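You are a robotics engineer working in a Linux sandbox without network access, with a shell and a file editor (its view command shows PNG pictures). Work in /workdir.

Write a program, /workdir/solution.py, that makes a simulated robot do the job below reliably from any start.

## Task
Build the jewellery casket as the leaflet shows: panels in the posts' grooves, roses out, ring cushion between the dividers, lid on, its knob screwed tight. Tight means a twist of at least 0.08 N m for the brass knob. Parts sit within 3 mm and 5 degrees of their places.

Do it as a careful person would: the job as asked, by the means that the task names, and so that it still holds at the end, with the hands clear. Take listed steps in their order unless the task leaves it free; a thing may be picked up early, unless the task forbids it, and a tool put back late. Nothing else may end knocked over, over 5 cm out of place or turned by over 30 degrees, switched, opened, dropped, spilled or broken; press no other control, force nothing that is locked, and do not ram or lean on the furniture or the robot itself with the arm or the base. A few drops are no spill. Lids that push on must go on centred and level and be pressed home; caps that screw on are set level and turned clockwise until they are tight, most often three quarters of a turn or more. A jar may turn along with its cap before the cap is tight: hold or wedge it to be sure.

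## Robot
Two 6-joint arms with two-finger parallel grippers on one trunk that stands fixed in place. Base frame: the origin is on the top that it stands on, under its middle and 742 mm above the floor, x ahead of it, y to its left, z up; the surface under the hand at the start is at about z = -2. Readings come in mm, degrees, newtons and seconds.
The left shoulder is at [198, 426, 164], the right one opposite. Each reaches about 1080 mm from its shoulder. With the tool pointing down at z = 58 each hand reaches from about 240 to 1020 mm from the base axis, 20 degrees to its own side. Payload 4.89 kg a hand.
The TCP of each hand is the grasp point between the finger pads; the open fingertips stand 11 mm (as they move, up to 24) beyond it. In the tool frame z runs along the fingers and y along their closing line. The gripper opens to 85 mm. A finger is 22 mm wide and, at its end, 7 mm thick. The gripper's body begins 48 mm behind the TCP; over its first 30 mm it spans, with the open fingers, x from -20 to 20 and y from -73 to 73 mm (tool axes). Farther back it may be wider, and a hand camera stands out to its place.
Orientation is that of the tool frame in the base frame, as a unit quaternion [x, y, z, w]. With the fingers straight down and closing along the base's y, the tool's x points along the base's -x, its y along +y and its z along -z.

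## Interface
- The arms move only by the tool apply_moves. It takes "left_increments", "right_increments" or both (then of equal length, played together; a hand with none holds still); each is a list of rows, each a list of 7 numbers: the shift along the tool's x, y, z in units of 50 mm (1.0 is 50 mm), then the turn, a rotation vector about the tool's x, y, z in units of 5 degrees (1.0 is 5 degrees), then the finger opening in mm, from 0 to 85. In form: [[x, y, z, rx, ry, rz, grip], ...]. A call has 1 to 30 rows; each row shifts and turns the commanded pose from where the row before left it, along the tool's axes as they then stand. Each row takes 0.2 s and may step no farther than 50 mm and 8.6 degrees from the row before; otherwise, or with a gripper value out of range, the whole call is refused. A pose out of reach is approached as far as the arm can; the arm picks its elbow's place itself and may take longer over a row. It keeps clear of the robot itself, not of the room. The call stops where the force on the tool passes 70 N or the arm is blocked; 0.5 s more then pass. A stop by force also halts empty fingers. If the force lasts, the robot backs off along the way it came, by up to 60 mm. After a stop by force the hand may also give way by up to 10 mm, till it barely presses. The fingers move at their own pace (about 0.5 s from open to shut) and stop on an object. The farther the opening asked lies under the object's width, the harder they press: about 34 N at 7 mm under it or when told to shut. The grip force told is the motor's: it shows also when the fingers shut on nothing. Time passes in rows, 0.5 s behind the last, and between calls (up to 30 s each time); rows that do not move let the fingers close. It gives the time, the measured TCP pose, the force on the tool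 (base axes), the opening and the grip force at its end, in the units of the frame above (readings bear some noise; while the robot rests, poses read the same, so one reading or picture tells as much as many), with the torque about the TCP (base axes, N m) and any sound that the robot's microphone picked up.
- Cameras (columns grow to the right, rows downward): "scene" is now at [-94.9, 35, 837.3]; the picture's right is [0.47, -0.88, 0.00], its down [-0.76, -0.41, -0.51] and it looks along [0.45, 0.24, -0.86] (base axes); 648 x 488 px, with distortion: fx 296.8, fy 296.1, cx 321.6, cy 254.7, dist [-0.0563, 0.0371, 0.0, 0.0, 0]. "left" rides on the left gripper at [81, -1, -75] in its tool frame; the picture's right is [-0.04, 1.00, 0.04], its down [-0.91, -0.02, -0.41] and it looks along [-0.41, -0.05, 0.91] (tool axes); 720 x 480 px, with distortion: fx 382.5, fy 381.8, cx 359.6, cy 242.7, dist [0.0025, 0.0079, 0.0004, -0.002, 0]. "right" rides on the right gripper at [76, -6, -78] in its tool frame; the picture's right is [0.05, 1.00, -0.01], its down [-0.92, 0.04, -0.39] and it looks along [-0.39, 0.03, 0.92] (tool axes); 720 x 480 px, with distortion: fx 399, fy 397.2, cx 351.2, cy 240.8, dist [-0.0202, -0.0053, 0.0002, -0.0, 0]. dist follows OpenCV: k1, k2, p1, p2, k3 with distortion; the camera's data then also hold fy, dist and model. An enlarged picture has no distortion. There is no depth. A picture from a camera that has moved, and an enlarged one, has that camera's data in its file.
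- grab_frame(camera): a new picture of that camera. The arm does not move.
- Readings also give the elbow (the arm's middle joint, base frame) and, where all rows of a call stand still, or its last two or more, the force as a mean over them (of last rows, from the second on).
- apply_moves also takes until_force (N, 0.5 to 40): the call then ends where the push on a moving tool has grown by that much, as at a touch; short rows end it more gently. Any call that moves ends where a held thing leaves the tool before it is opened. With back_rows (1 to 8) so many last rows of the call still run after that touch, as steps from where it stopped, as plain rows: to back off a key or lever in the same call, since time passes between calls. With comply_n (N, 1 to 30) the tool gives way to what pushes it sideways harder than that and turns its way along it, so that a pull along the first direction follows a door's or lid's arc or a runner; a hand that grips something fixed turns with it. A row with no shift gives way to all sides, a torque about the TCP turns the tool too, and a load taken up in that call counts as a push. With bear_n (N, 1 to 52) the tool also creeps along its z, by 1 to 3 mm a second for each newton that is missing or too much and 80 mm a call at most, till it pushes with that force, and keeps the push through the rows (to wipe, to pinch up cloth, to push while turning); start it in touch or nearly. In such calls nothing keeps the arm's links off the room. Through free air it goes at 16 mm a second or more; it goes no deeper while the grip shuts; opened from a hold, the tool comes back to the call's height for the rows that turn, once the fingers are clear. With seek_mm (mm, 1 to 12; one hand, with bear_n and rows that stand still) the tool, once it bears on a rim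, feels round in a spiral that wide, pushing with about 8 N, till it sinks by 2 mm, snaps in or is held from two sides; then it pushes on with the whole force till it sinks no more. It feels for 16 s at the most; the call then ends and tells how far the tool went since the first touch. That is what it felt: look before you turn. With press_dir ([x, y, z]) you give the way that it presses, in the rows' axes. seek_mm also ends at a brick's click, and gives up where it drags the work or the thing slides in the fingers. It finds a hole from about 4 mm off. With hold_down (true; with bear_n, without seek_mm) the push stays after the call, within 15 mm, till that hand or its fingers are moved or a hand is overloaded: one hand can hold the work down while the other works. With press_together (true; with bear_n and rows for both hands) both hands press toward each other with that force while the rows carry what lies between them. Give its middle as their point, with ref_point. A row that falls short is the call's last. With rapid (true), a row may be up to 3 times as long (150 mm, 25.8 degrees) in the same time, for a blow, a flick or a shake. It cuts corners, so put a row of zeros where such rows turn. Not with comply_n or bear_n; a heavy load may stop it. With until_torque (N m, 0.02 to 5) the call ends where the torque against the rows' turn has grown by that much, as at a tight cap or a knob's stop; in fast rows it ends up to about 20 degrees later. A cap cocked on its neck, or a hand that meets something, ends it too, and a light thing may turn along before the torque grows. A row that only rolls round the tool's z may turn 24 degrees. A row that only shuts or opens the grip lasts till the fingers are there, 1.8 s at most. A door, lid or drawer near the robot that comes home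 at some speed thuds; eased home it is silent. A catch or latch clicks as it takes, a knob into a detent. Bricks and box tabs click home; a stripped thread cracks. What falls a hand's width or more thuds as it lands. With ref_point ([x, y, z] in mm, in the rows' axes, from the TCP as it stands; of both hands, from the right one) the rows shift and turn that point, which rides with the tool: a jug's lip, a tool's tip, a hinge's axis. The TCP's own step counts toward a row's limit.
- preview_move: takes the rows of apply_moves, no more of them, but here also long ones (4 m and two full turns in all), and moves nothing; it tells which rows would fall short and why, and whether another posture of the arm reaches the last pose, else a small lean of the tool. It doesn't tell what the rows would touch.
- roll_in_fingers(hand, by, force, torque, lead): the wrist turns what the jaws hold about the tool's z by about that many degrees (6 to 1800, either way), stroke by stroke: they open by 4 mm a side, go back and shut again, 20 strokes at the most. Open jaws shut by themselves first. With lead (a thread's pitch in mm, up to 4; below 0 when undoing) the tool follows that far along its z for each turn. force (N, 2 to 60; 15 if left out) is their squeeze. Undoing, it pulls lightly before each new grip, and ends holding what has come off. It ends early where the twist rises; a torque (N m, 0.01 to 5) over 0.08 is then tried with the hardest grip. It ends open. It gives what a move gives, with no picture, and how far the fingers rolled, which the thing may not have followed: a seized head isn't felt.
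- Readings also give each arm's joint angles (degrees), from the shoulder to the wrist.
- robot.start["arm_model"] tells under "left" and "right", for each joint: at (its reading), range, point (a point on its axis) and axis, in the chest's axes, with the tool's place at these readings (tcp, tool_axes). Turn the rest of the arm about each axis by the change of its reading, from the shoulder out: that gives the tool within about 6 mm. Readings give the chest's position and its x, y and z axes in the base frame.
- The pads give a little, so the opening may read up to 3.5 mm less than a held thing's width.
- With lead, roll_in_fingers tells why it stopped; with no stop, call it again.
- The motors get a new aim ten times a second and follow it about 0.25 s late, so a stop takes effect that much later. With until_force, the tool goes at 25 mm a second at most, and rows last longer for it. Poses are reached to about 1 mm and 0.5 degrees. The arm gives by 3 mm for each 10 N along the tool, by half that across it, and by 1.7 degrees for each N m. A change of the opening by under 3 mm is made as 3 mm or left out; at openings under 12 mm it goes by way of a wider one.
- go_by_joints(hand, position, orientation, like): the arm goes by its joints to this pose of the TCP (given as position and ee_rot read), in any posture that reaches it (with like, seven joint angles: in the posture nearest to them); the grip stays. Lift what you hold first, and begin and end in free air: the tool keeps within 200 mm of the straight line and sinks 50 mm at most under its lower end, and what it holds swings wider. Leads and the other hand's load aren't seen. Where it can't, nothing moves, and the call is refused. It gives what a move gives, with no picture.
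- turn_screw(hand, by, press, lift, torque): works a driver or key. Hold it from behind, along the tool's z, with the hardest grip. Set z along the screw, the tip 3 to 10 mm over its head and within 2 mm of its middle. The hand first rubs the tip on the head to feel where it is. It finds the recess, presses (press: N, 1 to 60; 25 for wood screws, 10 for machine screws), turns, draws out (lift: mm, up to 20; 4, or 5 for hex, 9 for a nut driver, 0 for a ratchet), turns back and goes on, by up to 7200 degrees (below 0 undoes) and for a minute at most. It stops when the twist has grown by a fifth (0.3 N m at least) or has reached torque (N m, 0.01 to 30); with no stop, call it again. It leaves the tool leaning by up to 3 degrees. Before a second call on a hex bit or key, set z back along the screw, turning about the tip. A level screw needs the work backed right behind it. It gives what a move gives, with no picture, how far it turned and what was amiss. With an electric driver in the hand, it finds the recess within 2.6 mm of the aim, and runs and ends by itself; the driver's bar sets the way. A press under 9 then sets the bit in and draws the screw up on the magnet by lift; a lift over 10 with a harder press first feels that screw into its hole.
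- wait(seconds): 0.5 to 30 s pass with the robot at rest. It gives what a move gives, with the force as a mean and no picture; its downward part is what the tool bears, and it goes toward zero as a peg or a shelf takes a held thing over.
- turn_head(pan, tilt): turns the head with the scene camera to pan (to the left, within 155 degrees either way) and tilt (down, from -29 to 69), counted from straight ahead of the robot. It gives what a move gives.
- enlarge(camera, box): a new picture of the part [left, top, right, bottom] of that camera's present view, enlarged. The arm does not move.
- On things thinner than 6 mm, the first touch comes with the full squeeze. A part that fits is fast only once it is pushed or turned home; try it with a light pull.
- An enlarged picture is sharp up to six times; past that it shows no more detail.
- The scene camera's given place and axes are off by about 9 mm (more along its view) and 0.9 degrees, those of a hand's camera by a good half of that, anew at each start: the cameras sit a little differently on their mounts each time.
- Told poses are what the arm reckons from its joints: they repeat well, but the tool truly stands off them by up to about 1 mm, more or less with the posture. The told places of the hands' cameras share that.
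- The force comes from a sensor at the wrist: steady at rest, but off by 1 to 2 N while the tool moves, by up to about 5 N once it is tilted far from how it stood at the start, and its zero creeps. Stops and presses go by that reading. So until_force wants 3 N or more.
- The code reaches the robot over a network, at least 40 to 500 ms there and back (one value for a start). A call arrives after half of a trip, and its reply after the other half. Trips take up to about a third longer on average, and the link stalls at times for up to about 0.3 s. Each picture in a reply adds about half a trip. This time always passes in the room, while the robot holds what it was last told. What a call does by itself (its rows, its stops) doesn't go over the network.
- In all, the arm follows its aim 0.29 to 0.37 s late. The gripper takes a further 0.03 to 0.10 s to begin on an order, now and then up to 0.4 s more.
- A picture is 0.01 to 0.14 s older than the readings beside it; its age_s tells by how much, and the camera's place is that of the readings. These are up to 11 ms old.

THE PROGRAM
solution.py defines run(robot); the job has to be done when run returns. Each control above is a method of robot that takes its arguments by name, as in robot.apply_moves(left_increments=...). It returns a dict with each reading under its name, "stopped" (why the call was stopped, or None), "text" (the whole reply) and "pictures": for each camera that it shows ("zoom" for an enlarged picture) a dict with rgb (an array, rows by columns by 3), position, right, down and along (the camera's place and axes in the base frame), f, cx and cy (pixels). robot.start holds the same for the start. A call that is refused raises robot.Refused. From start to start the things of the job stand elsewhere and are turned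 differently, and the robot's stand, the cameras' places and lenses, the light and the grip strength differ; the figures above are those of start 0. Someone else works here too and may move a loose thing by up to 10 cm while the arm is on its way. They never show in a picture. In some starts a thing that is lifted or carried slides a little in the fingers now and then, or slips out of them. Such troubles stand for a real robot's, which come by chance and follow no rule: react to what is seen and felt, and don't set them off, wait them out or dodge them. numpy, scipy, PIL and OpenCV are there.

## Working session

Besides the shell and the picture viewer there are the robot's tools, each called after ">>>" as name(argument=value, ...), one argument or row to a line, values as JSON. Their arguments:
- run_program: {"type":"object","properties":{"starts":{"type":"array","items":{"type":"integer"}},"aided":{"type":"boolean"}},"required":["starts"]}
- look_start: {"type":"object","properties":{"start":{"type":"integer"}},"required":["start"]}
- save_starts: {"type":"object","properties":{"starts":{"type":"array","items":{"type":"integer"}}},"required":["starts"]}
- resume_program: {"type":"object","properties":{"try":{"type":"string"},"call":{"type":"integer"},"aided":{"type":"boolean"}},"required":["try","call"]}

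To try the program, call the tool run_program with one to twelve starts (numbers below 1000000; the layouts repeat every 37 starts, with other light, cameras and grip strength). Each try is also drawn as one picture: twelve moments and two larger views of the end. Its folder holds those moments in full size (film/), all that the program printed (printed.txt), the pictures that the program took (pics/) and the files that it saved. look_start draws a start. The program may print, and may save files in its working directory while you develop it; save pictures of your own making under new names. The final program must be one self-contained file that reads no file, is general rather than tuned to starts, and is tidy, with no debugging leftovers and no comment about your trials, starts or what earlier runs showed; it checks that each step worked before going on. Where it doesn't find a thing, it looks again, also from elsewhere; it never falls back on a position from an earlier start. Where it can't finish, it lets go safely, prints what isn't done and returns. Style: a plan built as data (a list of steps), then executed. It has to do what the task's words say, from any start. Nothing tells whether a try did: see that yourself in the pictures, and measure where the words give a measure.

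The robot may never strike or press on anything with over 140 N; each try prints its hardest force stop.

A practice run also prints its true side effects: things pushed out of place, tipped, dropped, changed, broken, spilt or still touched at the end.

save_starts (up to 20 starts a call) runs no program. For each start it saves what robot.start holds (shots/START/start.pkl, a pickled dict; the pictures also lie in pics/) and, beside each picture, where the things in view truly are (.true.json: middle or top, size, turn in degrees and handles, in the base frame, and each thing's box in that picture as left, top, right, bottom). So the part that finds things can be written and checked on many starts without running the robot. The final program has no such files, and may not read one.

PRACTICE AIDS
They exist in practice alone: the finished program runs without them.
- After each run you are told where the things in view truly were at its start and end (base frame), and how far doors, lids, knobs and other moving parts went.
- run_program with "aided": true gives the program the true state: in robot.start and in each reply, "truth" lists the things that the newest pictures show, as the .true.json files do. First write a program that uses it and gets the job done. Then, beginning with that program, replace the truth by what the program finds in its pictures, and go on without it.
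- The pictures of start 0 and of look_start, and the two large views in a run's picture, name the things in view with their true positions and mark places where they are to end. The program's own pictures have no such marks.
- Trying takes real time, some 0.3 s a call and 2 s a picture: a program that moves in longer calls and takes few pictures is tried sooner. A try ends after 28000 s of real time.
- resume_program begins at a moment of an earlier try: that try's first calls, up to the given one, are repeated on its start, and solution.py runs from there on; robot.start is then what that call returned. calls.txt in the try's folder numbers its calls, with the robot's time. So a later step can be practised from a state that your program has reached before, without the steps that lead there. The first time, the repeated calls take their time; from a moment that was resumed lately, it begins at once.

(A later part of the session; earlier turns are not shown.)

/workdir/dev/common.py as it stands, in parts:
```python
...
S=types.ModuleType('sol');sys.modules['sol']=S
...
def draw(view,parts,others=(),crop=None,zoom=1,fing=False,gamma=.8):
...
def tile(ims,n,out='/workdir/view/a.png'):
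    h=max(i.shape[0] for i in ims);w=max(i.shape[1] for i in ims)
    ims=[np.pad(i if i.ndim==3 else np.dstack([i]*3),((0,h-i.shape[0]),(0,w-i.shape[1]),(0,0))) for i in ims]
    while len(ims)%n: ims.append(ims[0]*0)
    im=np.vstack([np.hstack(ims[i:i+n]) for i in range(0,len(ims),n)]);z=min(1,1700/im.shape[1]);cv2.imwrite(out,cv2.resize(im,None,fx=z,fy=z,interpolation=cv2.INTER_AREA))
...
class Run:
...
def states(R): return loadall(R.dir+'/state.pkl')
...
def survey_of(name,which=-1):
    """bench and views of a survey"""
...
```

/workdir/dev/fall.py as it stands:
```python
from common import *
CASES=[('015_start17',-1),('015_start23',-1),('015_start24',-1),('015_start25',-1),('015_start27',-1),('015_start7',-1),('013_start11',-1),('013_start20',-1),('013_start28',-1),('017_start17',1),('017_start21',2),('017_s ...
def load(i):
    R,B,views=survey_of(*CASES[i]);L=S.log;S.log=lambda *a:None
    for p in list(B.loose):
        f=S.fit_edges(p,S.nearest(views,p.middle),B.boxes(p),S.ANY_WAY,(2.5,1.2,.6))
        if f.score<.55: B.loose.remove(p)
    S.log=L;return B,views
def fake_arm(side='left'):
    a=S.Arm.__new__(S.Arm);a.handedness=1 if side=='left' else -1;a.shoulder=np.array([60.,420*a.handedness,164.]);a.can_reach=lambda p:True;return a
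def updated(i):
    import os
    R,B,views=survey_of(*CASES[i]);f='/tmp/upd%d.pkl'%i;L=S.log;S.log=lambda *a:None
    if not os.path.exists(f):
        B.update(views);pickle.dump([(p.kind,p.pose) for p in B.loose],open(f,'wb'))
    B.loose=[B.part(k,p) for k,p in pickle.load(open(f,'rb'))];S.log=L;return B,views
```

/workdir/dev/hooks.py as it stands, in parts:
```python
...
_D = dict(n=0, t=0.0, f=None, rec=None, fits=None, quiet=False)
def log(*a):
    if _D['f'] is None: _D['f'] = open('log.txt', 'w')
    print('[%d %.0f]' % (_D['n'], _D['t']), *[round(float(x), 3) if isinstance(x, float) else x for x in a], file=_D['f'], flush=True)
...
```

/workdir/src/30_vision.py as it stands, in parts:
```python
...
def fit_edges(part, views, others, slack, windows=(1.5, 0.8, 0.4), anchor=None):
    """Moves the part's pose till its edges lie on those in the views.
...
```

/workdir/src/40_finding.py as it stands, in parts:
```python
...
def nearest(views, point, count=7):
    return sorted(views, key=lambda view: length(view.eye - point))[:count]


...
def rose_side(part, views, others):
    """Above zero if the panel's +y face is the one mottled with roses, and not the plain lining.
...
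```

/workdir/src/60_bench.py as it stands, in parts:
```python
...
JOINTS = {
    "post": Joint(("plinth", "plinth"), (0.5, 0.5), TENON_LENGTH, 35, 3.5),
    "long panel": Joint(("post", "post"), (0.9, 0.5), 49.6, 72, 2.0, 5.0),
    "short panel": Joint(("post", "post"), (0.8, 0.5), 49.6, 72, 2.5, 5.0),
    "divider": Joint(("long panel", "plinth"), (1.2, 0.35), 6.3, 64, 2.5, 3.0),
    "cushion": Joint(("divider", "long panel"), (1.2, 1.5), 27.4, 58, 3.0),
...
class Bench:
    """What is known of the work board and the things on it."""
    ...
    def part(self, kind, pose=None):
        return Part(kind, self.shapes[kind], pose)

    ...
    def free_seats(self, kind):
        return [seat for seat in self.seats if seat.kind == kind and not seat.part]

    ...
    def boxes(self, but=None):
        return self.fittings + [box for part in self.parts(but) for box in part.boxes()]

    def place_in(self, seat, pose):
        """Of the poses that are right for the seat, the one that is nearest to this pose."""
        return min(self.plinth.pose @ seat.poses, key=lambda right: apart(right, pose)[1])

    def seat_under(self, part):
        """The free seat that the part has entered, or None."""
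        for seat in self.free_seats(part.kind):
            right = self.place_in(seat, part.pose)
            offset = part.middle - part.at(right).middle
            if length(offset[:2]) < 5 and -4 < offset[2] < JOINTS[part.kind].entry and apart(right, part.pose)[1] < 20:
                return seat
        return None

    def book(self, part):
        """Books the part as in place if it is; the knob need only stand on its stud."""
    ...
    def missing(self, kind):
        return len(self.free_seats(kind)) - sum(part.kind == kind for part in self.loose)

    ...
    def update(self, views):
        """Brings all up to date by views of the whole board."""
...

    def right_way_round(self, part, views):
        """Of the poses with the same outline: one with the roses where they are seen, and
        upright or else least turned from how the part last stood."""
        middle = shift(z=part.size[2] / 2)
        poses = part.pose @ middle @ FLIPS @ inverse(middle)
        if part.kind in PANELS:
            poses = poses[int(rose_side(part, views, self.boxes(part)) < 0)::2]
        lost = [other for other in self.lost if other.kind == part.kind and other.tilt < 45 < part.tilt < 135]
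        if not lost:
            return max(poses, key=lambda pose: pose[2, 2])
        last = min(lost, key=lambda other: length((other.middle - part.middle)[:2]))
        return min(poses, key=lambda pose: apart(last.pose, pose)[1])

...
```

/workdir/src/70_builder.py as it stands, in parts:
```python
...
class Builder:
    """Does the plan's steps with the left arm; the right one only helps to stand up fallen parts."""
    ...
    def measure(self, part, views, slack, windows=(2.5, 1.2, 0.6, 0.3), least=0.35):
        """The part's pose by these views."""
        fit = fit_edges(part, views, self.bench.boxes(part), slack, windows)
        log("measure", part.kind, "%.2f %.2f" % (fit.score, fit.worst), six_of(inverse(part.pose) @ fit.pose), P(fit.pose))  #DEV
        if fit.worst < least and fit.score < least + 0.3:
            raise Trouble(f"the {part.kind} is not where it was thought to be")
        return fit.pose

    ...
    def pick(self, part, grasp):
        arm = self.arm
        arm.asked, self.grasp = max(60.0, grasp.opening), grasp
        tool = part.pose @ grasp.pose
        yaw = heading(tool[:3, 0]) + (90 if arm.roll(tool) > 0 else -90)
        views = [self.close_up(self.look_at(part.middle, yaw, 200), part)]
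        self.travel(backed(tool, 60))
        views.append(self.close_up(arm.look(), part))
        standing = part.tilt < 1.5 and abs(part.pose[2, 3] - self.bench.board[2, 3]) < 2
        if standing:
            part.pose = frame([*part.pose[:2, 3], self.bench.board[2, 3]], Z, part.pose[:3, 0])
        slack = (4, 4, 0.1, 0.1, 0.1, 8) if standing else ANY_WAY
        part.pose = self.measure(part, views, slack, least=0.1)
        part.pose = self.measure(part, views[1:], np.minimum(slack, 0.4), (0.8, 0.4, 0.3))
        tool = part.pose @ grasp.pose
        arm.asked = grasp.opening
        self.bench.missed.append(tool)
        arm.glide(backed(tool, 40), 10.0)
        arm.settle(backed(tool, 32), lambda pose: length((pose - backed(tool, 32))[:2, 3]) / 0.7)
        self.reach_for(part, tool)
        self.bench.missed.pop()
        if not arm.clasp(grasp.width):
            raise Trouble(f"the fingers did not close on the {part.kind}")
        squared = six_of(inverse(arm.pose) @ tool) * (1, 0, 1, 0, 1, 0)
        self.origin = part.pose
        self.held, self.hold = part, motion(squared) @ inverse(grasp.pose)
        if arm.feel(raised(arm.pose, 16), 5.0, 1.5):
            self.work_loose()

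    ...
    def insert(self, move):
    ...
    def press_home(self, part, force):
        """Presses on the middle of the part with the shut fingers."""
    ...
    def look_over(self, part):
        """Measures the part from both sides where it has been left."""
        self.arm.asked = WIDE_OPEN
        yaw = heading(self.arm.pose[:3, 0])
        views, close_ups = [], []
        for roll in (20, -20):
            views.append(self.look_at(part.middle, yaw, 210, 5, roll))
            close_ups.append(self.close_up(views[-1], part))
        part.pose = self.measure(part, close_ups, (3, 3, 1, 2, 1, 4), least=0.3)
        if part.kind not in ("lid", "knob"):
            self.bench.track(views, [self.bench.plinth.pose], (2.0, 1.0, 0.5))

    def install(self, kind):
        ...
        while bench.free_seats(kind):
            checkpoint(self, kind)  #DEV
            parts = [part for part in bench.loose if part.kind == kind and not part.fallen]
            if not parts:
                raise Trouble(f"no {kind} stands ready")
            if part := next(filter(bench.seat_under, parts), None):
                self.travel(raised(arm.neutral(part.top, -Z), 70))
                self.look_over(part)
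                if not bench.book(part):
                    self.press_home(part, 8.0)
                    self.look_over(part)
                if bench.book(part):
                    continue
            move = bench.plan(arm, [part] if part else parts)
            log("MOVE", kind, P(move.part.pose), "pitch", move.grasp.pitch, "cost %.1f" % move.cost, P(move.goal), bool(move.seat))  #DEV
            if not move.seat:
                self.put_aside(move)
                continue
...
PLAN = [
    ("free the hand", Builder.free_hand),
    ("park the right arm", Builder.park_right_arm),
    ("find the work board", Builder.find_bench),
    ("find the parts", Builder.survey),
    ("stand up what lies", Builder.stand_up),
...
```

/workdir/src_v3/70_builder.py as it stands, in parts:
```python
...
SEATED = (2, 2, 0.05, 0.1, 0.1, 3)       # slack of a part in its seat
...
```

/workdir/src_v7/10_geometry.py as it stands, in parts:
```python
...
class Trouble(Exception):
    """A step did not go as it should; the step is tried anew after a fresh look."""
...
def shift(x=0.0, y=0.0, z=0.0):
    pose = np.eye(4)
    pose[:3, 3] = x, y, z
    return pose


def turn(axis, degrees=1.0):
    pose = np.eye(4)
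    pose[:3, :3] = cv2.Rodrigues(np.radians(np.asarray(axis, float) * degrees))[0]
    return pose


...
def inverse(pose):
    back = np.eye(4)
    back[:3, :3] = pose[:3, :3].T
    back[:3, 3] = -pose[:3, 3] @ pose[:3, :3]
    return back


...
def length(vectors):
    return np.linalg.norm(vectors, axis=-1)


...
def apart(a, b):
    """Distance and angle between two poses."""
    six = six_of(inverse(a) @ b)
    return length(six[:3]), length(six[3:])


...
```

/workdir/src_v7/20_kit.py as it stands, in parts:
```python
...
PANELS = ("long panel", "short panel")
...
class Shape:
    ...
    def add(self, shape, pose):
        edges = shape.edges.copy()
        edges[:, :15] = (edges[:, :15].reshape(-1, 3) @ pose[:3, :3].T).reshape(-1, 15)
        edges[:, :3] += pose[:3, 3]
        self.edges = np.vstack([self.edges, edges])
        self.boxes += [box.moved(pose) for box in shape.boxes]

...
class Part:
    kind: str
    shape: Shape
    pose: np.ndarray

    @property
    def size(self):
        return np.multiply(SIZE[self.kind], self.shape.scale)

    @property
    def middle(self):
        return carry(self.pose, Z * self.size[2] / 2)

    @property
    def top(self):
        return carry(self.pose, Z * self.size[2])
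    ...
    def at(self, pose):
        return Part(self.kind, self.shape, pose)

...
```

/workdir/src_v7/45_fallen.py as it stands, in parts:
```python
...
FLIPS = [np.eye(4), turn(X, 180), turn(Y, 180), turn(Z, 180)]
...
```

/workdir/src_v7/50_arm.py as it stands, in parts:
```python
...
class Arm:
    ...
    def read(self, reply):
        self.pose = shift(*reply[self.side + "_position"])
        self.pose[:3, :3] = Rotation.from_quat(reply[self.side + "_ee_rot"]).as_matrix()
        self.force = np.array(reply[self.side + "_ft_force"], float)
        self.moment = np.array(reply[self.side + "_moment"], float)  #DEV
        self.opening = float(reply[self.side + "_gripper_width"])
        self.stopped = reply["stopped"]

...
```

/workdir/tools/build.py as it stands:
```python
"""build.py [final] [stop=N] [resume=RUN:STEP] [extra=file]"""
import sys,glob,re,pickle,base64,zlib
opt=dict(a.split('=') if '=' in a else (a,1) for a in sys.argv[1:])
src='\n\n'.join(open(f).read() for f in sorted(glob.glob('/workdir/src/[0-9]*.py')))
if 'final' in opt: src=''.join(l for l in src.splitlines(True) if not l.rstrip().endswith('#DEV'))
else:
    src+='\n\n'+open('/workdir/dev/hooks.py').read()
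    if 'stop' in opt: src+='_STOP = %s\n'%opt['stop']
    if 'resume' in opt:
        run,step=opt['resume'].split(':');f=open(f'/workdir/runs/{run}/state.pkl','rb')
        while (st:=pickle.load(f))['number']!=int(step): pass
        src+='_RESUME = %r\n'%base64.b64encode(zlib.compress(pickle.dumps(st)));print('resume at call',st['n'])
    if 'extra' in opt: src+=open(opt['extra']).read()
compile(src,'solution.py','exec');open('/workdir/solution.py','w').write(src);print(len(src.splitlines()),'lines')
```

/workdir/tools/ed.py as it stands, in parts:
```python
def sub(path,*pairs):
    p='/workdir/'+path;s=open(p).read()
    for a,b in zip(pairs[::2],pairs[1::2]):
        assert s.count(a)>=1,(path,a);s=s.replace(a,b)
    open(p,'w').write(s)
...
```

```bash
cd /workdir && cp -r src src_v8 && python3 - <<'E'
import sys;sys.path.insert(0,'tools')
from ed import *
sub('src/20_kit.py','''    shape: Shape
    pose: np.ndarray

    @property
    def size''','''    shape: Shape
    pose: np.ndarray
    roses: float = 0.0    # how clearly a panel's roses have been seen on its +y face

    @property
    def size''')
sub('src/60_bench.py','''        for seat in self.free_seats(part.kind):
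            right = self.place_in(seat, part.pose)
            offset = part.middle - part.at(right).middle
            if length(offset[:2]) < 5 and -4 < offset[2] < JOINTS[part.kind].entry and apart(right, part.pose)[1] < 20:
''','''        for seat in self.free_seats(part.kind):
            offset = part.middle - part.at(self.place_in(seat, part.pose)).middle
            if length(offset[:2]) < 5 and -4 < offset[2] < JOINTS[part.kind].entry and part.tilt < 20:
''',
'''"""The free seat that the part has entered, or None."""''','''"""The free seat that the part has entered, whichever way it faces, or None."""''',
'''    def right_way_round(self, part, views):
        """Of the poses with the same outline: one with the roses where they are seen, and
        upright or else least turned from how the part last stood."""
        middle = shift(z=part.size[2] / 2)
        poses = part.pose @ middle @ FLIPS @ inverse(middle)
        if part.kind in PANELS:
            poses = poses[int(rose_side(part, views, self.boxes(part)) < 0)::2]
''','''    def set_facing(self, part, views):
        """Turns the part's frame to where its roses or grooves are seen; tells whether there was need to."""
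        others, yaw = self.boxes(part), 0
        if part.kind in PANELS:
            evidence = part.roses + rose_side(part, views, others)
            log("roses", part.roses, evidence)  #DEV
            part.roses, yaw = min(abs(evidence), 3.0), 180 * (evidence < 0)
        elif part.kind == "post" and not part.fallen:
            scores = [fit_edges(part.at(part.pose @ turn(Z, 90 * n)), views, others, SEATED, (0.5,)).score
                      for n in range(4)]
            log("facing", np.array(scores))  #DEV
            yaw = 90 * np.argmax(np.add(scores, (0.02, 0, 0, 0)))
        part.pose = part.pose @ turn(Z, yaw)
        return yaw > 0

    def right_way_round(self, part, views):
        """Of the poses with the same outline: one with the roses where they are seen, and
        upright or else least turned from how the part last stood."""
        self.set_facing(part, views)
        middle = shift(z=part.size[2] / 2)
        poses = part.pose @ middle @ (FLIPS[::2] if part.kind in PANELS else FLIPS) @ inverse(middle)
''')
sub('src/70_builder.py','''        part.pose = self.measure(part, views, slack, least=0.1)
''','''        part.pose = self.measure(part, views, slack, least=0.1)
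        if not part.fallen and self.bench.set_facing(part, views):
            raise Trouble(f"the {part.kind} faces another way than it seemed to")
''',
'''        part.pose = self.measure(part, close_ups, (3, 3, 1, 2, 1, 4), least=0.3)
''','''        part.pose = self.measure(part, close_ups, (3, 3, 1, 2, 1, 4), least=0.3)
        self.bench.set_facing(part, close_ups)
''',
'''                if not bench.book(part):
                    self.press_home(part, 8.0)''','''                if not bench.book(part) and bench.seat_under(part):
                    self.press_home(part, 8.0)''')
E
sed -n 1,166p src/10_geometry.py
```

```text
"""Builds the jewellery casket as its leaflet shows.

The hand camera is first calibrated on the lid's inlay. The parts are then found in a survey of
the work board, measured closely by fitting their edges, and put in place one by one under
force guard. PLAN lists the steps; each is checked by touch and by sight before the next.
Lengths are in mm, angles in degrees, poses are 4 x 4 matrices in the base frame.
"""
import itertools
from dataclasses import dataclass
from functools import cache, cached_property

import cv2
import numpy as np
from scipy import ndimage
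from scipy.optimize import least_squares
from scipy.spatial.transform import Rotation

X, Y, Z = np.eye(3)
SQUARE = np.array([[1.0, 1.0], [-1.0, 1.0], [-1.0, -1.0], [1.0, -1.0]])
CUBE = np.array(list(itertools.product((-1.0, 1.0), repeat=3)))


class Trouble(Exception):
    """A step did not go as it should; the step is tried anew after a fresh look."""


# ---------------------------------------------------------------------------- geometry

def shift(x=0.0, y=0.0, z=0.0):
    pose = np.eye(4)
    pose[:3, 3] = x, y, z
    return pose


def turn(axis, degrees=1.0):
    pose = np.eye(4)
    pose[:3, :3] = cv2.Rodrigues(np.radians(np.asarray(axis, float) * degrees))[0]
    return pose


def motion(six):
    """The pose for a shift and a rotation vector."""
    return shift(*six[:3]) @ turn(six[3:6])


def six_of(pose):
    return np.r_[pose[:3, 3], Rotation.from_matrix(pose[:3, :3]).as_rotvec(degrees=True)]


def trued(pose):
    """The pose rid of rounding errors."""
    return motion(six_of(pose))


def frame(origin, z_axis, x_hint):
    """The pose at origin with this z axis, and its x axis as near to x_hint as can be."""
    z_axis = unit(z_axis)
    y_axis = unit(np.cross(z_axis, x_hint))
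    pose = shift(*origin)
    pose[:3, :3] = np.column_stack([np.cross(y_axis, z_axis), y_axis, z_axis])
    return pose


def inverse(pose):
    back = np.eye(4)
    back[:3, :3] = pose[:3, :3].T
    back[:3, 3] = -pose[:3, 3] @ pose[:3, :3]
    return back


def carry(pose, points):
    return np.asarray(points, float) @ pose[:3, :3].T + pose[:3, 3]


def length(vectors):
    return np.linalg.norm(vectors, axis=-1)


def unit(vectors):
    vectors = np.asarray(vectors, float)
    return vectors / np.maximum(length(vectors), 1e-9)[..., None]


def dot(a, b):
    return (a * b).sum(-1)


def heading(vector):
    return np.degrees(np.arctan2(vector[1], vector[0]))


def angle_between(a, b):
    return np.degrees(np.arccos(np.clip(dot(unit(a), unit(b)), -1, 1)))


def wrapped(degrees):
    return (degrees + 180) % 360 - 180


def apart(a, b):
    """Distance and angle between two poses."""
    six = six_of(inverse(a) @ b)
    return length(six[:3]), length(six[3:])


def raised(pose, height):
    return shift(z=height) @ pose


def twisted(pose, pivot, degrees):
    """The pose turned about the upright line through the pivot."""
    return shift(*pivot) @ turn(Z, degrees) @ shift(*-pivot) @ pose


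def pointing_down(position, yaw):
    """The tool pose with the fingers straight down and the tool's x at this heading."""
    return shift(*position) @ turn(Z, yaw) @ turn(X, 180)


@dataclass
class Box:
    pose: np.ndarray
    half: np.ndarray

    @staticmethod
    def between(a, b):
        a, b = np.asarray(a, float), np.asarray(b, float)
        return Box(shift(*(a + b) / 2), np.abs(b - a) / 2)

    def moved(self, pose):
        return Box(pose @ self.pose, self.half)

    def grown(self, margin):
        return Box(self.pose, self.half + margin)

    def corners(self):
        return carry(self.pose, CUBE * self.half)

    def skin(self, step):
        """Points spread over the surface."""
        axes = [np.linspace(-1, 1, int(np.ceil(2 * half / step)) + 1) for half in self.half]
        grid = np.stack(np.meshgrid(*axes), -1).reshape(-1, 3)
        return carry(self.pose, grid[np.abs(grid).max(1) > 0.999] * self.half)

    def distance(self, points):
        """Distance of points from the surface, below zero inside."""
        out = np.abs(carry(inverse(self.pose), points)) - self.half
        return length(np.maximum(out, 0)) + np.minimum(out.max(-1), 0)

    def hides(self, eye, points):
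        """Which of the points have this box between them and the eye."""
        back = inverse(self.pose)
        eye = carry(back, eye)
        rays = carry(back, points) - eye
        rays[rays == 0] = 1e-9
        low, high = (-self.half - eye) / rays, (self.half - eye) / rays
        enter, leave = np.minimum(low, high).max(-1), np.maximum(low, high).min(-1)
        return (enter < leave) & (enter < 1) & (leave > 0)


def clearance(points, boxes, enough=15.0):
    """The least distance of the points from the boxes, capped at enough."""
    middle = (points.min(0) + points.max(0)) / 2
    radius = length(points - middle).max()
    near = [box for box in boxes if box.distance(middle) < radius + enough]
    return min([enough] + [box.distance(points).min() for box in near])
```

```bash
cd /workdir && nproc && ls /tmp/upd* 2>/dev/null | wc -l; cat > dev/cred.py <<'E'
from fall import *
from multiprocessing import Pool
import os
def one(case):
    logs=[]
    S.log=lambda *a:logs.append(a) if a[0] in('fallen',) else None
    R,B,views=survey_of(*case);t=time.time()
    B.update(views)
    return case,round(time.time()-t),{k:B.missing(k) for k in S.HANDLING if B.missing(k)},[a[1] for a in logs if a[1]]
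if __name__=='__main__':
    cv2.setNumThreads(1)
    extra=[]
    for name in sorted(os.listdir('/workdir/runs')):
        if name[:3] in('026','028'):
            n=len([s for s in states(Run(name)) if s.get('views')])
            if 'fallen' in open('/workdir/runs/'+name+'/log.txt').read(): extra+=[(name,i) for i in range(1,min(n,5))]
    with Pool(2) as p:
        for r in p.imap(one,CASES+extra): print(*r,flush=True)
E
timeout 570 python dev/cred.py
```

```text
2
20Traceback (most recent call last):
  File "/workdir/dev/cred.py", line 15, in <module>
    n=len([s for s in states(Run(name)) if s.get('views')])
                      ~~~~~~^^^^^^^^^^^
  File "/workdir/dev/common.py", line 44, in states
    def states(R): return loadall(R.dir+'/state.pkl')
                          ~~~~~~~^^^^^^^^^^^^^^^^^^^^
  File "/workdir/dev/common.py", line 28, in loadall
    out=[];f=open(path,'rb')
             ~~~~^^^^^^^^^^^
FileNotFoundError: [Errno 2] No such file or directory: '/workdir/runs/028_start228/state.pkl'
```

```bash
cd /workdir && sed -i "s/if name\[:3\] in('026','028'):/if name[:3] in('026','028') and name!='028_start228':/" dev/cred.py && timeout 575 python dev/cred.py
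```

```text
('015_start17', -1) 117 {} [[('short panel', 0.67, [553, 554, 12], 89)], [('divider', 0.66, [643, 470, 9], 69)], [('knob', 0.61, [227, 192, 10], 69)], [('post', 0.61, [301, 357, 8], 89)]]
('015_start23', -1) 88 {} [[('long panel', 0.68, [627, 405, 11], 70)], [('short panel', 0.68, [486, 536, 15], 91)], [('post', 0.66, [316, 344, 18], 105)], [('knob', 0.54, [128, 213, 14], 179)]]
('015_start24', -1) 116 {} [[('divider', 0.82, [586, 455, 14], 94)], [('long panel', 0.75, [617, 446, 14], 94)], [('knob', 0.73, [107, 108, 2], 70)], [('post', 0.74, [306, 377, 22], 90)]]
('015_start25', -1) 87 {} [[('long panel', 0.79, [627, 384, 12], 89)], [('divider', 0.78, [560, 460, 8], 117)], [('divider', 0.62, [597, 416, 12], 49)], [('knob', 0.64, [191, 163, 11], 92)], [('post', 0.64, [313, 325, 20], 91)]]
('015_start27', -1) 120 {'long panel': 1, 'short panel': 1} [[('long panel', 0.71, [597, 402, 17], 82)], [('short panel', 0.78, [456, 511, 15], 84)], [('post', 0.67, [305, 310, 16], 101)]]
('015_start7', -1) 171 {'short panel': 1} [[('long panel', 0.8, [656, 423, 21], 85)], [('short panel', 0.78, [614, 489, 23], 53)], [('divider', 0.68, [536, 546, 15], 95)], [('post', 0.74, [365, 478, 7], 90)], [('post', 0.72, [338, 379, 15], 90)], [('post', 0.72, [428, 414, 27], 90)]]
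('013_start11', -1) 43 {} [[('post', 0.7, [371, 407, 31], 47)]]
('013_start20', -1) 36 {} [[('post', 0.78, [244, 315, 33], 44)]]
('013_start28', -1) 40 {} [[('post', 0.72, [362, 345, 9], 90)]]
('017_start17', 1) 42 {} [[('long panel', 0.65, [680, 403, 31], 175)]]
('017_start21', 2) 31 {} [[('lid', 0.88, [295, 135, 50], 25)]]
('017_start29', -1) 25 {} [[('knob', 0.58, [158, 184, 12], 92)]]
('017_start31', 4) 39 {} [[('lid', 0.81, [356, 157, 44], 28)]]
('019_start194', 2) 25 {} [[('knob', 0.69, [206, 120, 17], 69)]]
('019_start194', 3) 25 {} [[('knob', 0.59, [215, 98, 19], 180)]]
('019_start194', -1) 2 {} []
('019_start196', 5) 25 {} [[('knob', 0.62, [199, 116, 18], 180)]]
('019_start196', 6) 25 {} [[('knob', 0.59, [150, 142, 17], 88)]]
```

```bash
cd /workdir && cat > /tmp/cmp.py <<'E'
import sys;sys.path.insert(0,'/workdir/dev')
from fall import *
for i in (0,1,2,3,4,5):
    B,views=updated(i)
    print(CASES[i],{k:B.missing(k) for k in S.HANDLING if B.missing(k)},[(p.kind,p.middle.round().astype(int).tolist(),round(p.tilt)) for p in B.loose if p.fallen])
E
python /tmp/cmp.py; sed -i 's/p.imap(one,CASES+extra)/p.imap(one,CASES[18:]+extra)/' dev/cred.py; timeout 560 python dev/cred.py
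```

```text
('015_start17', -1) {} [('short panel', [553, 554, 12], 89), ('divider', [643, 470, 9], 69), ('knob', [227, 192, 10], 69), ('post', [301, 357, 8], 89)]
('015_start23', -1) {} [('long panel', [627, 405, 11], 70), ('short panel', [486, 536, 15], 91), ('post', [316, 344, 18], 105), ('knob', [128, 213, 14], 179)]
('015_start24', -1) {} [('divider', [586, 455, 14], 86), ('long panel', [617, 446, 14], 86), ('knob', [107, 108, 2], 70), ('post', [306, 377, 22], 90)]
('015_start25', -1) {} [('long panel', [627, 384, 12], 89), ('divider', [560, 460, 8], 63), ('divider', [597, 416, 12], 49), ('knob', [191, 163, 11], 92), ('post', [313, 325, 20], 91)]
('015_start27', -1) {'long panel': 1, 'short panel': 1} [('long panel', [597, 402, 17], 82), ('short panel', [456, 511, 15], 84), ('post', [305, 310, 16], 101)]
('015_start7', -1) {'short panel': 1} [('long panel', [656, 423, 21], 85), ('short panel', [614, 489, 23], 53), ('divider', [536, 546, 15], 85), ('post', [365, 478, 7], 90), ('post', [338, 379, 15], 90), ('post', [428, 414, 27], 90)]
('019_start196', 2) 62 {} [[('post', 0.74, [326, 293, 22], 106)]]
('024_start196', 1) 27 {} [[('knob', 0.56, [500, 385, 18], 179)]]
('026_start205', 1) 5 {} []
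('026_start205', 2) 31 {} [[('divider', 0.79, [447, 436, 35], 0)]]
('026_start205', 3) 3 {} []
('026_start205', 4) 23 {} [[('knob', 0.65, [50, 35, 10], 88)]]
('028_start205', 1) 5 {} []
('028_start205', 2) 32 {} [[('cushion', 0.57, [412, 291, 94], 106)]]
('028_start205', 3) 42 {} [[('divider', 0.64, [321, 284, 35], 153)], [('cushion', 0.73, [359, 231, 66], 113)]]
('028_start205', 4) 3 {} []
('028_start221', 1) 49 {} [[('post', 0.75, [409, 400, 20], 69)]]
('028_start221', 2) 5 {} []
('028_start225', 1) 26 {} [[('knob', 0.68, [204, 120, 17], 69)]]
('028_start225', 2) 3 {} []
('028_start229', 1) 5 {} []
```

```bash
cd /workdir && cat src/45_fallen.py; grep -n "STEP\|TROUBLE\|fallen" runs/028_start205/log.txt | head -50; cat > /tmp/c.py <<'E'
import sys;sys.path.insert(0,'/workdir/dev')
from fall import *
S.log=lambda *a:None
R,B,views=survey_of('028_start205',2)
B.update(views)
c=[p for p in B.loose if p.kind=='cushion']
pickle.dump(c[0].pose,open('/tmp/cu.pkl','wb'))
vs=S.nearest(views,B.plinth.middle,6)
tile([draw(v,c,B.boxes(c[0])) for v in vs],3)
E
python /tmp/c.py
```

```text
# ---------------------------------------------------------------------------- fallen things

SLANTS = 12    # directions into which a picture's straight edges are sorted
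FLIPS = [np.eye(4), turn(X, 180), turn(Y, 180), turn(Z, 180)]
ROLLS = np.array([turn(Z, roll) for roll in range(0, 360, 3)])
BOX_EDGES = np.array([pair for pair in itertools.combinations(CUBE, 2) if np.dot(*pair) == 1])


class Sketch:
    """The straight edges in a view, and for each slant how far every pixel is from such an edge."""

    def __init__(self, view):
        self.view = view
        images = [np.clip(110 + gain * view.tones[..., tone], 0, 255) for tone, gain in ((0, 70), (1, 150))]
        found = [cv2.createLineSegmentDetector().detect(image.astype(np.uint8))[0] for image in images]
        self.strokes = np.vstack([np.zeros((0, 1, 4))] + [each for each in found if each is not None]).reshape(-1, 2, 2)
        self.free = ~view.covered([box.grown(2.0) for box in view.fingers()])
        self.free[[0, -1]] = self.free[:, [0, -1]] = False
        slants = heading(np.diff(self.strokes, axis=1)[:, 0].T)
        self.gaps = np.ones((SLANTS, *self.free.shape), np.uint8)
        for n, layer in enumerate(self.gaps):
            alike = np.abs(wrapped(2 * slants - 360 * n / SLANTS)) < 320 / SLANTS
            cv2.polylines(layer, list(np.round(self.strokes[alike]).astype(np.int32)), False, 0)
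            layer[:] = np.minimum(4 * cv2.distanceTransform(layer, cv2.DIST_L2, 3), 255)

    def bears_out(self, edges, tolerance):
        """For edges in space, as pairs of ends: the share that lies on a stroke, and the share in view."""
        first, last = np.moveaxis(self.view.project(edges).astype(np.float32), -2, 0)
        slant = np.round(heading(np.moveaxis(last - first, -1, 0)) * SLANTS / 180).astype(int) % SLANTS
        nearness = np.exp(-0.5 * (np.arange(256) / (4 * tolerance)) ** 2)
        met = seen = 0
        for share in np.linspace(0.05, 0.95, 6):
            pixels = np.clip(first + share * (last - first) + 0.5, 0, self.view.size - 1).astype(int)
            free = self.free[pixels[..., 1], pixels[..., 0]] / 6
            met, seen = met + free * nearness[self.gaps[slant, pixels[..., 1], pixels[..., 0]]], seen + free
        return met, seen


def sketches_near(sketches, point):
    return sorted(sketches, key=lambda sketch: length(sketch.view.eye - point))[:8]


def edges_in_space(sketches, region, known):
    """The straight edges in the region that several views agree on and that no known box explains."""
    heights = np.arange(region.corners()[:, 2].min(), region.corners()[:, 2].max(), 2.0)
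    pairs = np.array(list(itertools.product(range(len(heights)), repeat=2)))
    found = []
    for sketch in sketches:
        strokes = sketch.strokes[length(np.diff(sketch.strokes, axis=1)[:, 0]) > 28]
        for ends in np.stack([sketch.view.on_level(strokes, z).reshape(-1, 2, 3) for z in heights], 1):
            if region.distance(ends[5]).max() > 0 or not sketch.bears_out(ends[5], 1)[1] > 0.8:
                continue
            edges = ends[pairs, (0, 1)]
            met, seen = np.sum([other.bears_out(edges, 1.3) for other in sketches_near(sketches, ends[5, 0])
                                if other is not sketch], 0)
            support = met / (seen + 1)
            edge = edges[support.argmax()]
            points = np.linspace(*edge, 9)
            if support.max() > 0.35 and np.median(np.min([box.distance(points) for box in known], 0)) > 2:
                found.append((support.max() * np.sqrt(length(edge[1] - edge[0])), edge))
    edges = []
    for _, edge in sorted(found, key=lambda each: -each[0]):
        if all(length(edge.mean(0) - other.mean(0)) > 3 for other in edges):
            edges.append(edge)
    return edges


def boxes_along(edge, half):
    """The poses of a box of this half size that has the edge on one of its own, flush with an end."""
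    span, poses = length(edge[1] - edge[0]), []
    for order in itertools.permutations(range(3)):
        sides = half[list(order)]
        if span - 6 < 2 * sides[2] < 4 * span:
            axes = np.eye(4)[[*order, 3]]
            axes[0] *= np.linalg.det(axes)
            poses += [frame(a, b - a, (0.6, 0.3, 0.74)) @ ROLLS @ shift(*sides) @ axes for a, b in (edge, edge[::-1])]
    return np.reshape(poses, (-1, 4, 4))


def box_guesses(sketches, edges, half):
    """For each edge, the pose of a box of this half size that suits the views best; the best first."""
    spans, guesses = length(np.diff(BOX_EDGES, axis=1)[:, 0] * half), []
    for edge in edges:
        if not len(poses := boxes_along(edge, half)):
            continue
        ribs = np.einsum("nij,ekj->neki", poses[:, :3, :3], BOX_EDGES * half) + poses[:, None, None, :3, 3]
        totals = 0
        for sketch in sketches_near(sketches, edge[0]):
            eye = np.einsum("nij,ni->nj", poses[:, :3, :3], sketch.view.eye - poses[:, :3, 3])
            facing = (eye[:, None] * BOX_EDGES.mean(1) > half).any(-1)
            totals = totals + (np.array(sketch.bears_out(ribs, 2.5)) * facing) @ spans
        support = totals[0] / (totals[1] + 4 * half.sum())
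        guesses.append((support.max(), poses[support.argmax()]))
    return [pose for support, pose in sorted(guesses, key=lambda guess: -guess[0]) if support > 0.35]


def knob_guesses(model, chart, views):
    """The knob as it may lie where the views agree best on a patch of brass."""
    patches = [(score, carry(spot, z * Z)) for z in range(3, 100, 3)
               for score, spot in chart.matches(chart.cut(views, brassy, z), (20, 20), 6, [0], 3)]
    middles, guesses = [], []
    for _, middle in sorted(patches, key=lambda patch: -patch[0]):
        if all(length((middle - other)[:2]) > 40 for other in middles):
            middles.append(middle)
    ways = [turn(Z, yaw) @ turn(Y, tilt) for yaw in range(0, 360, 24) for tilt in (70, 90)] + FLIPS[:2]
    for middle in middles[:4]:
        poses = shift(*middle) @ ways @ shift(z=-0.58 * model.size[2])
        fits = sorted(fit_edges(model.at(pose), nearest(views, middle), (), ANY_WAY, (3.0, 1.5, 0.7)) for pose in poses)
        guesses += [model.at(fit.pose) for fit in fits[-3:]]
    return guesses


def fallen_guesses(model, chart, sketches, edges):
    """Parts like the model, in the poses in which it may lie."""
    if model.kind == "knob":
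        return knob_guesses(model, chart, [sketch.view for sketch in sketches])
    body, poses = model.body, []
    for pose in box_guesses(sketches, edges, body.half):
        if all(length((pose - other)[:3, 3]) > 1.5 for other in poses):
            poses.append(pose)
    flips = FLIPS[:2] if model.kind in ("post", "lid") else FLIPS[:1]
    return [model.at(pose @ flip @ inverse(body.pose)) for pose in poses for flip in flips]
24:[101 104] ==== STEP 1 survey
83:[101 104] fallen [('post', 0.81, [244, 315, 32], 44)]
90:[101 104] ==== STEP 2 rescue post
183:[300 243] ==== STEP 3 survey
206:[300 243] ==== STEP 4 post
230:[353 312] ==== STEP 5 post
254:[404 372] ==== STEP 6 post
278:[457 440] ==== STEP 7 post
303:[508 518] ==== STEP 8 long panel
329:[563 597] ==== STEP 9 long panel
356:[610 660] ==== STEP 10 short panel
382:[664 740] ==== STEP 11 short panel
409:[713 813] ==== STEP 12 divider
436:[762 882] ==== STEP 13 divider
464:[813 955] ==== STEP 14 cushion
478:[838 988] TROUBLE the arm stopped: stopped in row 7 (left hand): the held thing left the tool; the commanded pose is now the measured one 
482:[888 1031] ==== STEP 15 survey
497:[888 1031] fallen [('cushion', 0.62, [421, 283, 96], 11)]
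507:[888 1031] ==== STEP 16 rescue cushion
510:[900 1072] TROUBLE the cushion is not where it was thought to be 
513:[949 1114] ==== STEP 17 survey
531:[949 1114] fallen [('divider', 0.98, [297, 133, 7], 74)]
532:[949 1114] fallen [('cushion', 0.73, [359, 231, 66], 113)]
542:[949 1114] ==== STEP 18 rescue cushion
577:[1082 1274] ==== STEP 19 survey
593:[1082 1274] ==== STEP 20 rescue divider
594:[1082 1274] ==== STEP 21 divider
595:[1082 1274] TROUBLE no divider stands ready 
597:[1129 1319] ==== STEP 22 survey
608:[1129 1319] fallen [('divider', 0.88, [377, 258, 51], 80)]
618:[1129 1319] ==== STEP 23 rescue divider
641:[1182 1373] TROUBLE the fingers did not close on the divider 
644:[1231 1415] ==== STEP 24 survey
654:[1231 1415] fallen [('divider', 0.68, [375, 256, 49], 110)]
663:[1231 1415] ==== STEP 25 rescue divider
664:[1231 1415] ==== STEP 26 divider
665:[1231 1415] TROUBLE no divider stands ready 
667:[1278 1482] ==== STEP 27 survey
678:[1278 1482] fallen [('divider', 0.99, [297, 130, 5], 76)]
688:[1278 1482] ==== STEP 28 rescue divider
689:[1278 1482] ==== STEP 29 divider
690:[1278 1482] TROUBLE no divider stands ready 
692:[1325 1549] ==== STEP 30 survey
702:[1325 1549] fallen [('divider', 0.79, [377, 257, 45], 56)]
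712:[1325 1549] ==== STEP 31 rescue divider
713:[1325 1549] ==== STEP 32 divider
714:[1325 1549] TROUBLE no divider stands ready 
716:[1372 1617] ==== STEP 33 survey
731:[1372 1617] ==== STEP 34 rescue divider
732:[1372 1617] ==== STEP 35 divider
```

View /workdir/view/a.png

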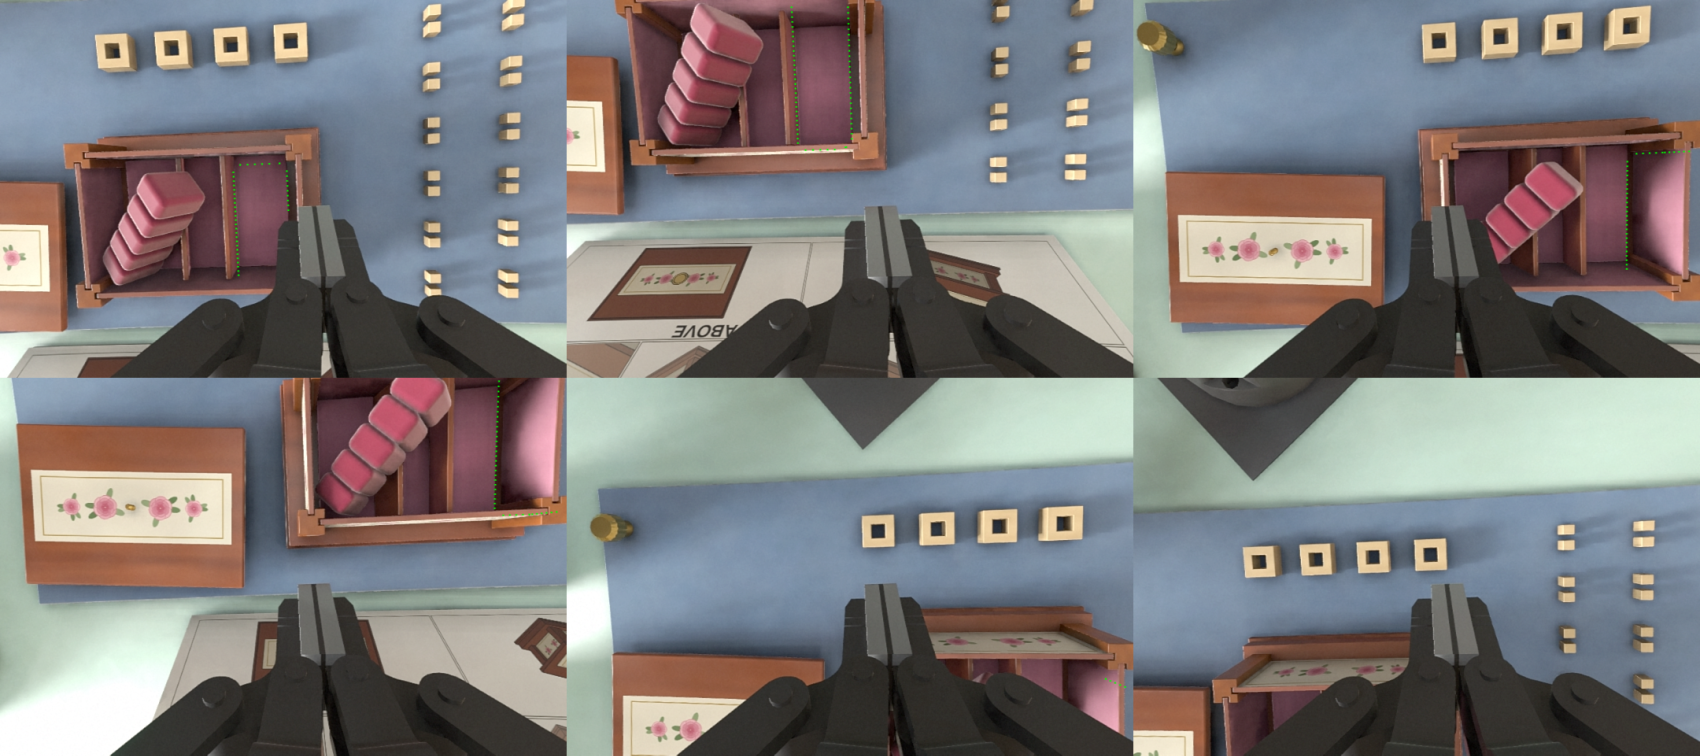

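```bash
cd /workdir && cat > dev/x_fool.py <<'E'
_FOOL = []
_sf = Bench.set_facing
def _set_facing(s, part, views):
    if part in _FOOL:
        if _sys._getframe(1).f_code.co_name != 'look_over': return False
        _FOOL.remove(part)
    return _sf(s, part, views)
Bench.set_facing = _set_facing
_su = Builder.stand_up
def _stand_up(b):
    _su(b)
    if not _D.get('fooled'):
        _D['fooled'] = 1
        for kind, yaw in (('post', 90), ('long panel', 180), ('short panel', 180)):
            ps = [p for p in b.bench.loose if p.kind == kind]
            ps[0].pose = ps[0].pose @ turn(Z, yaw); ps[0].roses = 0.2; _FOOL.append(ps[0])
            if kind == 'post': ps[1].pose = ps[1].pose @ turn(Z, 180)
PLAN[4] = (PLAN[4][0], _stand_up)
E
python tools/build.py extra=dev/x_fool.py
```

```text
2330 lines
```

>>> run_program(
  starts=[228,197,209,212],
)

```text
start 228: the program ran to its end; ended at 2085 s after 1524 calls; force stops 0; side effects: none; picture: runs/029_start228/film.png
truly, at the start (base frame, mm): corner post middle [347.0, 411.0, 35.0], turned 51.0 degrees; corner post middle [315.0, 372.0, 35.0], turned -129.0 degrees; corner post middle [283.0, 333.0, 35.0], turned -120.0 degrees; corner post middle [259.0, 263.0, 34.0], turned 85.0 degrees; long rose panel middle [583.0, 405.0, 28.0], turned 43.0 degrees; long rose panel middle [606.0, 391.0, 28.0], turned 51.0 degrees; short rose panel middle [436.0, 538.0, 28.0], turned -99.0 degrees; short rose panel middle [468.0, 504.0, 28.0], turned 51.0 degrees; divider middle [502.0, 476.0, 21.0], turned 51.0 degrees; divider middle [537.0, 447.0, 21.0], turned 78.0 degrees; ring cushion middle [212.0, 186.0, 19.0], turned 126.0 degrees; casket lid middle [289.0, 72.0, 25.0], turned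 51.0 degrees; brass knob middle [101.0, 117.0, 17.0], turned -138.0 degrees; blue work board middle [378.0, 288.0, 6.0], turned -129.0 degrees; casket plinth middle [408.0, 264.0, 16.0], turned -129.0 degrees; casket leaflet middle [545.0, 64.0, 128.0], turned -129.0 degrees
truly, at the end (base frame, mm): corner post middle [398.0, 172.0, 40.0], turned 50.0 degrees; corner post middle [320.0, 236.0, 40.0], turned -40.0 degrees; corner post middle [420.0, 356.0, 40.0], turned -130.0 degrees; corner post middle [497.0, 291.0, 40.0], turned 140.0 degrees; long rose panel middle [370.0, 296.0, 46.0], turned -130.0 degrees; long rose panel middle [448.0, 232.0, 46.0], turned 50.0 degrees; short rose panel middle [459.0, 324.0, 46.0], turned 140.0 degrees; short rose panel middle [359.0, 204.0, 46.0], turned -40.0 degrees; divider middle [502.0, 476.0, 21.0], turned 51.0 degrees; divider middle [537.0, 447.0, 21.0], turned 78.0 degrees; ring cushion middle [212.0, 186.0, 19.0], turned 126.0 degrees; casket lid middle [289.0, 72.0, 25.0], turned 51.0 degrees; brass knob middle [101.0, 117.0, 17.0], turned -138.0 degrees; casket plinth middle [409.0, 263.0, 16.0], turned -130.0 degrees; blue work board middle [378.0, 288.0, 6.0], turned -129.0 degrees; casket leaflet middle [545.0, 64.0, 128.0], turned -129.0 degrees
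stand the posts in the plinth: the post does not sit right
slide the long panels into the grooves, roses out: the long panel does not find its seat
slide the long panels into the grooves, roses out: the long panel does not sit right
slide the long panels into the grooves, roses out: the long panel does not sit right
slide the short panels into the grooves, roses out: the short panel does not sit right
stand the dividers in the lining: the long panel is not where it was thought to be
stand the dividers in the lining: the long panel is not where it was thought to be
stand the dividers in the lining: the long panel is not where it was thought to be
stand the dividers in the lining: the long panel is not where it was thought to be
stand the dividers in the lining: the long panel is not where it was thought to be
stand the dividers in the lining: the long panel is not where it was thought to be
stand the dividers in the lining: the long panel is not where it was thought to be
stand the dividers in the lining: the long panel is not where it was thought to be
Not done: stand the dividers in the lining; lay the ring cushion between the dividers; put the lid on; start the knob on its stud; screw the knob tight

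start 197: the program ran to its end; ended at 1713 s after 1207 calls; force stops 0; side effects: none; picture: runs/029_start197/film.png
truly, at the start (base frame, mm): corner post middle [408.0, 397.0, 27.0], turned 175.0 degrees; corner post middle [345.0, 337.0, 28.0], turned -135.0 degrees; corner post middle [335.0, 293.0, 27.0], turned -143.0 degrees; corner post middle [277.0, 269.0, 28.0], turned -135.0 degrees; long rose panel middle [612.0, 351.0, 21.0], turned 54.0 degrees; long rose panel middle [636.0, 320.0, 21.0], turned 46.0 degrees; short rose panel middle [557.0, 389.0, 21.0], turned 9.0 degrees; short rose panel middle [493.0, 468.0, 21.0], turned -136.0 degrees; divider middle [533.0, 417.0, 14.0], turned 10.0 degrees; divider middle [464.0, 501.0, 14.0], turned -122.0 degrees; ring cushion middle [188.0, 175.0, 12.0], turned -175.0 degrees; casket lid middle [300.0, 65.0, 18.0], turned 42.0 degrees; brass knob middle [170.0, 103.0, 10.0], turned -114.0 degrees; casket leaflet middle [617.0, 88.0, 123.0], turned -135.0 degrees; casket plinth middle [423.0, 224.0, 10.0], turned -135.0 degrees; blue work board middle [397.0, 251.0, 0.0], turned -135.0 degrees
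truly, at the end (base frame, mm): corner post middle [336.0, 207.0, 33.0], turned -44.0 degrees; corner post middle [404.0, 138.0, 33.0], turned 45.0 degrees; short rose panel middle [370.0, 173.0, 38.0], turned -46.0 degrees; casket lid middle [424.0, 224.0, 66.0], turned 43.0 degrees; brass knob middle [424.0, 224.0, 81.0], turned -149.0 degrees; casket plinth middle [423.0, 225.0, 10.0], turned -135.0 degrees; blue work board middle [397.0, 251.0, 0.0], turned -135.0 degrees; casket leaflet middle [617.0, 88.0, 123.0], turned -135.0 degrees
stand the posts in the plinth: the post does not sit right
stand the posts in the plinth: the post faces another way than it seemed to
slide the long panels into the grooves, roses out: the long panel does not sit right
slide the short panels into the grooves, roses out: the short panel does not sit right
The casket is built.

start 209: the program ran to its end; ended at 2681 s after 1512 calls; force stops 0; side effects: none; picture: runs/029_start209/film.png
truly, at the start (base frame, mm): corner post middle [448.0, 470.0, 30.0], turned -41.0 degrees; corner post middle [349.0, 409.0, 31.0], turned -135.0 degrees; corner post middle [274.0, 296.0, 30.0], turned 99.0 degrees; long rose panel middle [607.0, 453.0, 24.0], turned 48.0 degrees; long rose panel middle [641.0, 400.0, 24.0], turned 45.0 degrees; short rose panel middle [567.0, 492.0, 24.0], turned 42.0 degrees; short rose panel middle [460.0, 562.0, 24.0], turned -128.0 degrees; divider middle [577.0, 463.0, 17.0], turned -135.0 degrees; divider middle [528.0, 520.0, 17.0], turned -134.0 degrees; ring cushion middle [225.0, 222.0, 15.0], turned -171.0 degrees; casket lid middle [295.0, 112.0, 21.0], turned 45.0 degrees; brass knob middle [169.0, 155.0, 13.0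], turned 170.0 degrees; casket leaflet middle [574.0, 85.0, 124.0], turned -135.0 degrees; casket plinth middle [431.0, 292.0, 12.0], turned -135.0 degrees; yellow shorts middle [156.0, -124.0, 24.0], its own corners (two of the hem, then the upper outer ends) [[113.0, -155.0, -7.0], [200.0, -234.0, -7.0], [286.0, -166.0, -5.0], [199.0, -42.0, -6.0]], the middle of its top edge [223.0, -167.0, -7.0], 18% lying open; blue work board middle [404.0, 319.0, 2.0], turned -135.0 degrees
truly, at the end (base frame, mm): corner post middle [342.0, 271.0, 36.0], turned -44.0 degrees; corner post middle [451.0, 383.0, 37.0], turned -134.0 degrees; corner post middle [414.0, 199.0, 36.0], turned 45.0 degrees; short rose panel middle [378.0, 236.0, 42.0], turned -45.0 degrees; casket lid middle [434.0, 291.0, 72.0], turned 43.0 degrees; brass knob middle [434.0, 291.0, 86.0], turned 52.0 degrees; casket plinth middle [433.0, 291.0, 12.0], turned -135.0 degrees; blue work board middle [404.0, 319.0, 2.0], turned -135.0 degrees; casket leaflet middle [574.0, 85.0, 124.0], turned -135.0 degrees
stand the posts in the plinth: the post does not sit right
stand the posts in the plinth: the post faces another way than it seemed to
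slide the long panels into the grooves, roses out: the long panel does not sit right
slide the short panels into the grooves, roses out: the short panel does not sit right
start the knob on its stud: the fingers did not close on the knob
The casket is built.

start 212: the program ran to its end; ended at 1998 s after 1722 calls; force stops 0; side effects: none; picture: runs/029_start212/film.png
truly, at the start (base frame, mm): corner post middle [379.0, 418.0, 32.0], turned 140.0 degrees; corner post middle [344.0, 383.0, 32.0], turned 45.0 degrees; corner post middle [309.0, 348.0, 32.0], turned 133.0 degrees; corner post middle [233.0, 309.0, 31.0], turned -83.0 degrees; long rose panel middle [597.0, 405.0, 25.0], turned 45.0 degrees; long rose panel middle [623.0, 392.0, 25.0], turned 38.0 degrees; short rose panel middle [453.0, 522.0, 25.0], turned -167.0 degrees; short rose panel middle [575.0, 416.0, 25.0], turned 38.0 degrees; divider middle [541.0, 448.0, 18.0], turned -141.0 degrees; divider middle [504.0, 497.0, 18.0], turned 45.0 degrees; ring cushion middle [180.0, 223.0, 16.0], turned -148.0 degrees; casket lid middle [278.0, 115.0, 22.0], turned 44.0 degrees; brass knob middle [140.0, 150.0, 14.0], turned -26.0 degrees; casket leaflet middle [617.0, 122.0, 126.0], turned -133.0 degrees; casket plinth middle [424.0, 269.0, 13.0], turned -135.0 degrees; yellow shorts middle [150.0, -148.0, 26.0], its own corners (two of the hem, then the upper outer ends) [[107.0, -179.0, -6.0], [194.0, -258.0, -5.0], [280.0, -190.0, -3.0], [193.0, -66.0, -4.0]], the middle of its top edge [217.0, -191.0, -5.0], 18% lying open
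truly, at the end (base frame, mm): corner post middle [408.0, 182.0, 37.0], turned 44.0 degrees; corner post middle [339.0, 254.0, 37.0], turned -45.0 degrees; short rose panel middle [373.0, 218.0, 42.0], turned -46.0 degrees; casket lid middle [427.0, 271.0, 71.0], turned 43.0 degrees; brass knob middle [427.0, 271.0, 86.0], turned -127.0 degrees; casket plinth middle [427.0, 271.0, 13.0], turned -135.0 degrees; blue work board middle [397.0, 295.0, 4.0], turned -135.0 degrees; casket leaflet middle [617.0, 122.0, 126.0], turned -133.0 degrees
stand the posts in the plinth: the post faces another way than it seemed to
stand the posts in the plinth: the post does not sit right
slide the long panels into the grooves, roses out: the long panel does not sit right
slide the short panels into the grooves, roses out: the short panel does not sit right
slide the short panels into the grooves, roses out: the short panel does not find its seat
The casket is built.
```

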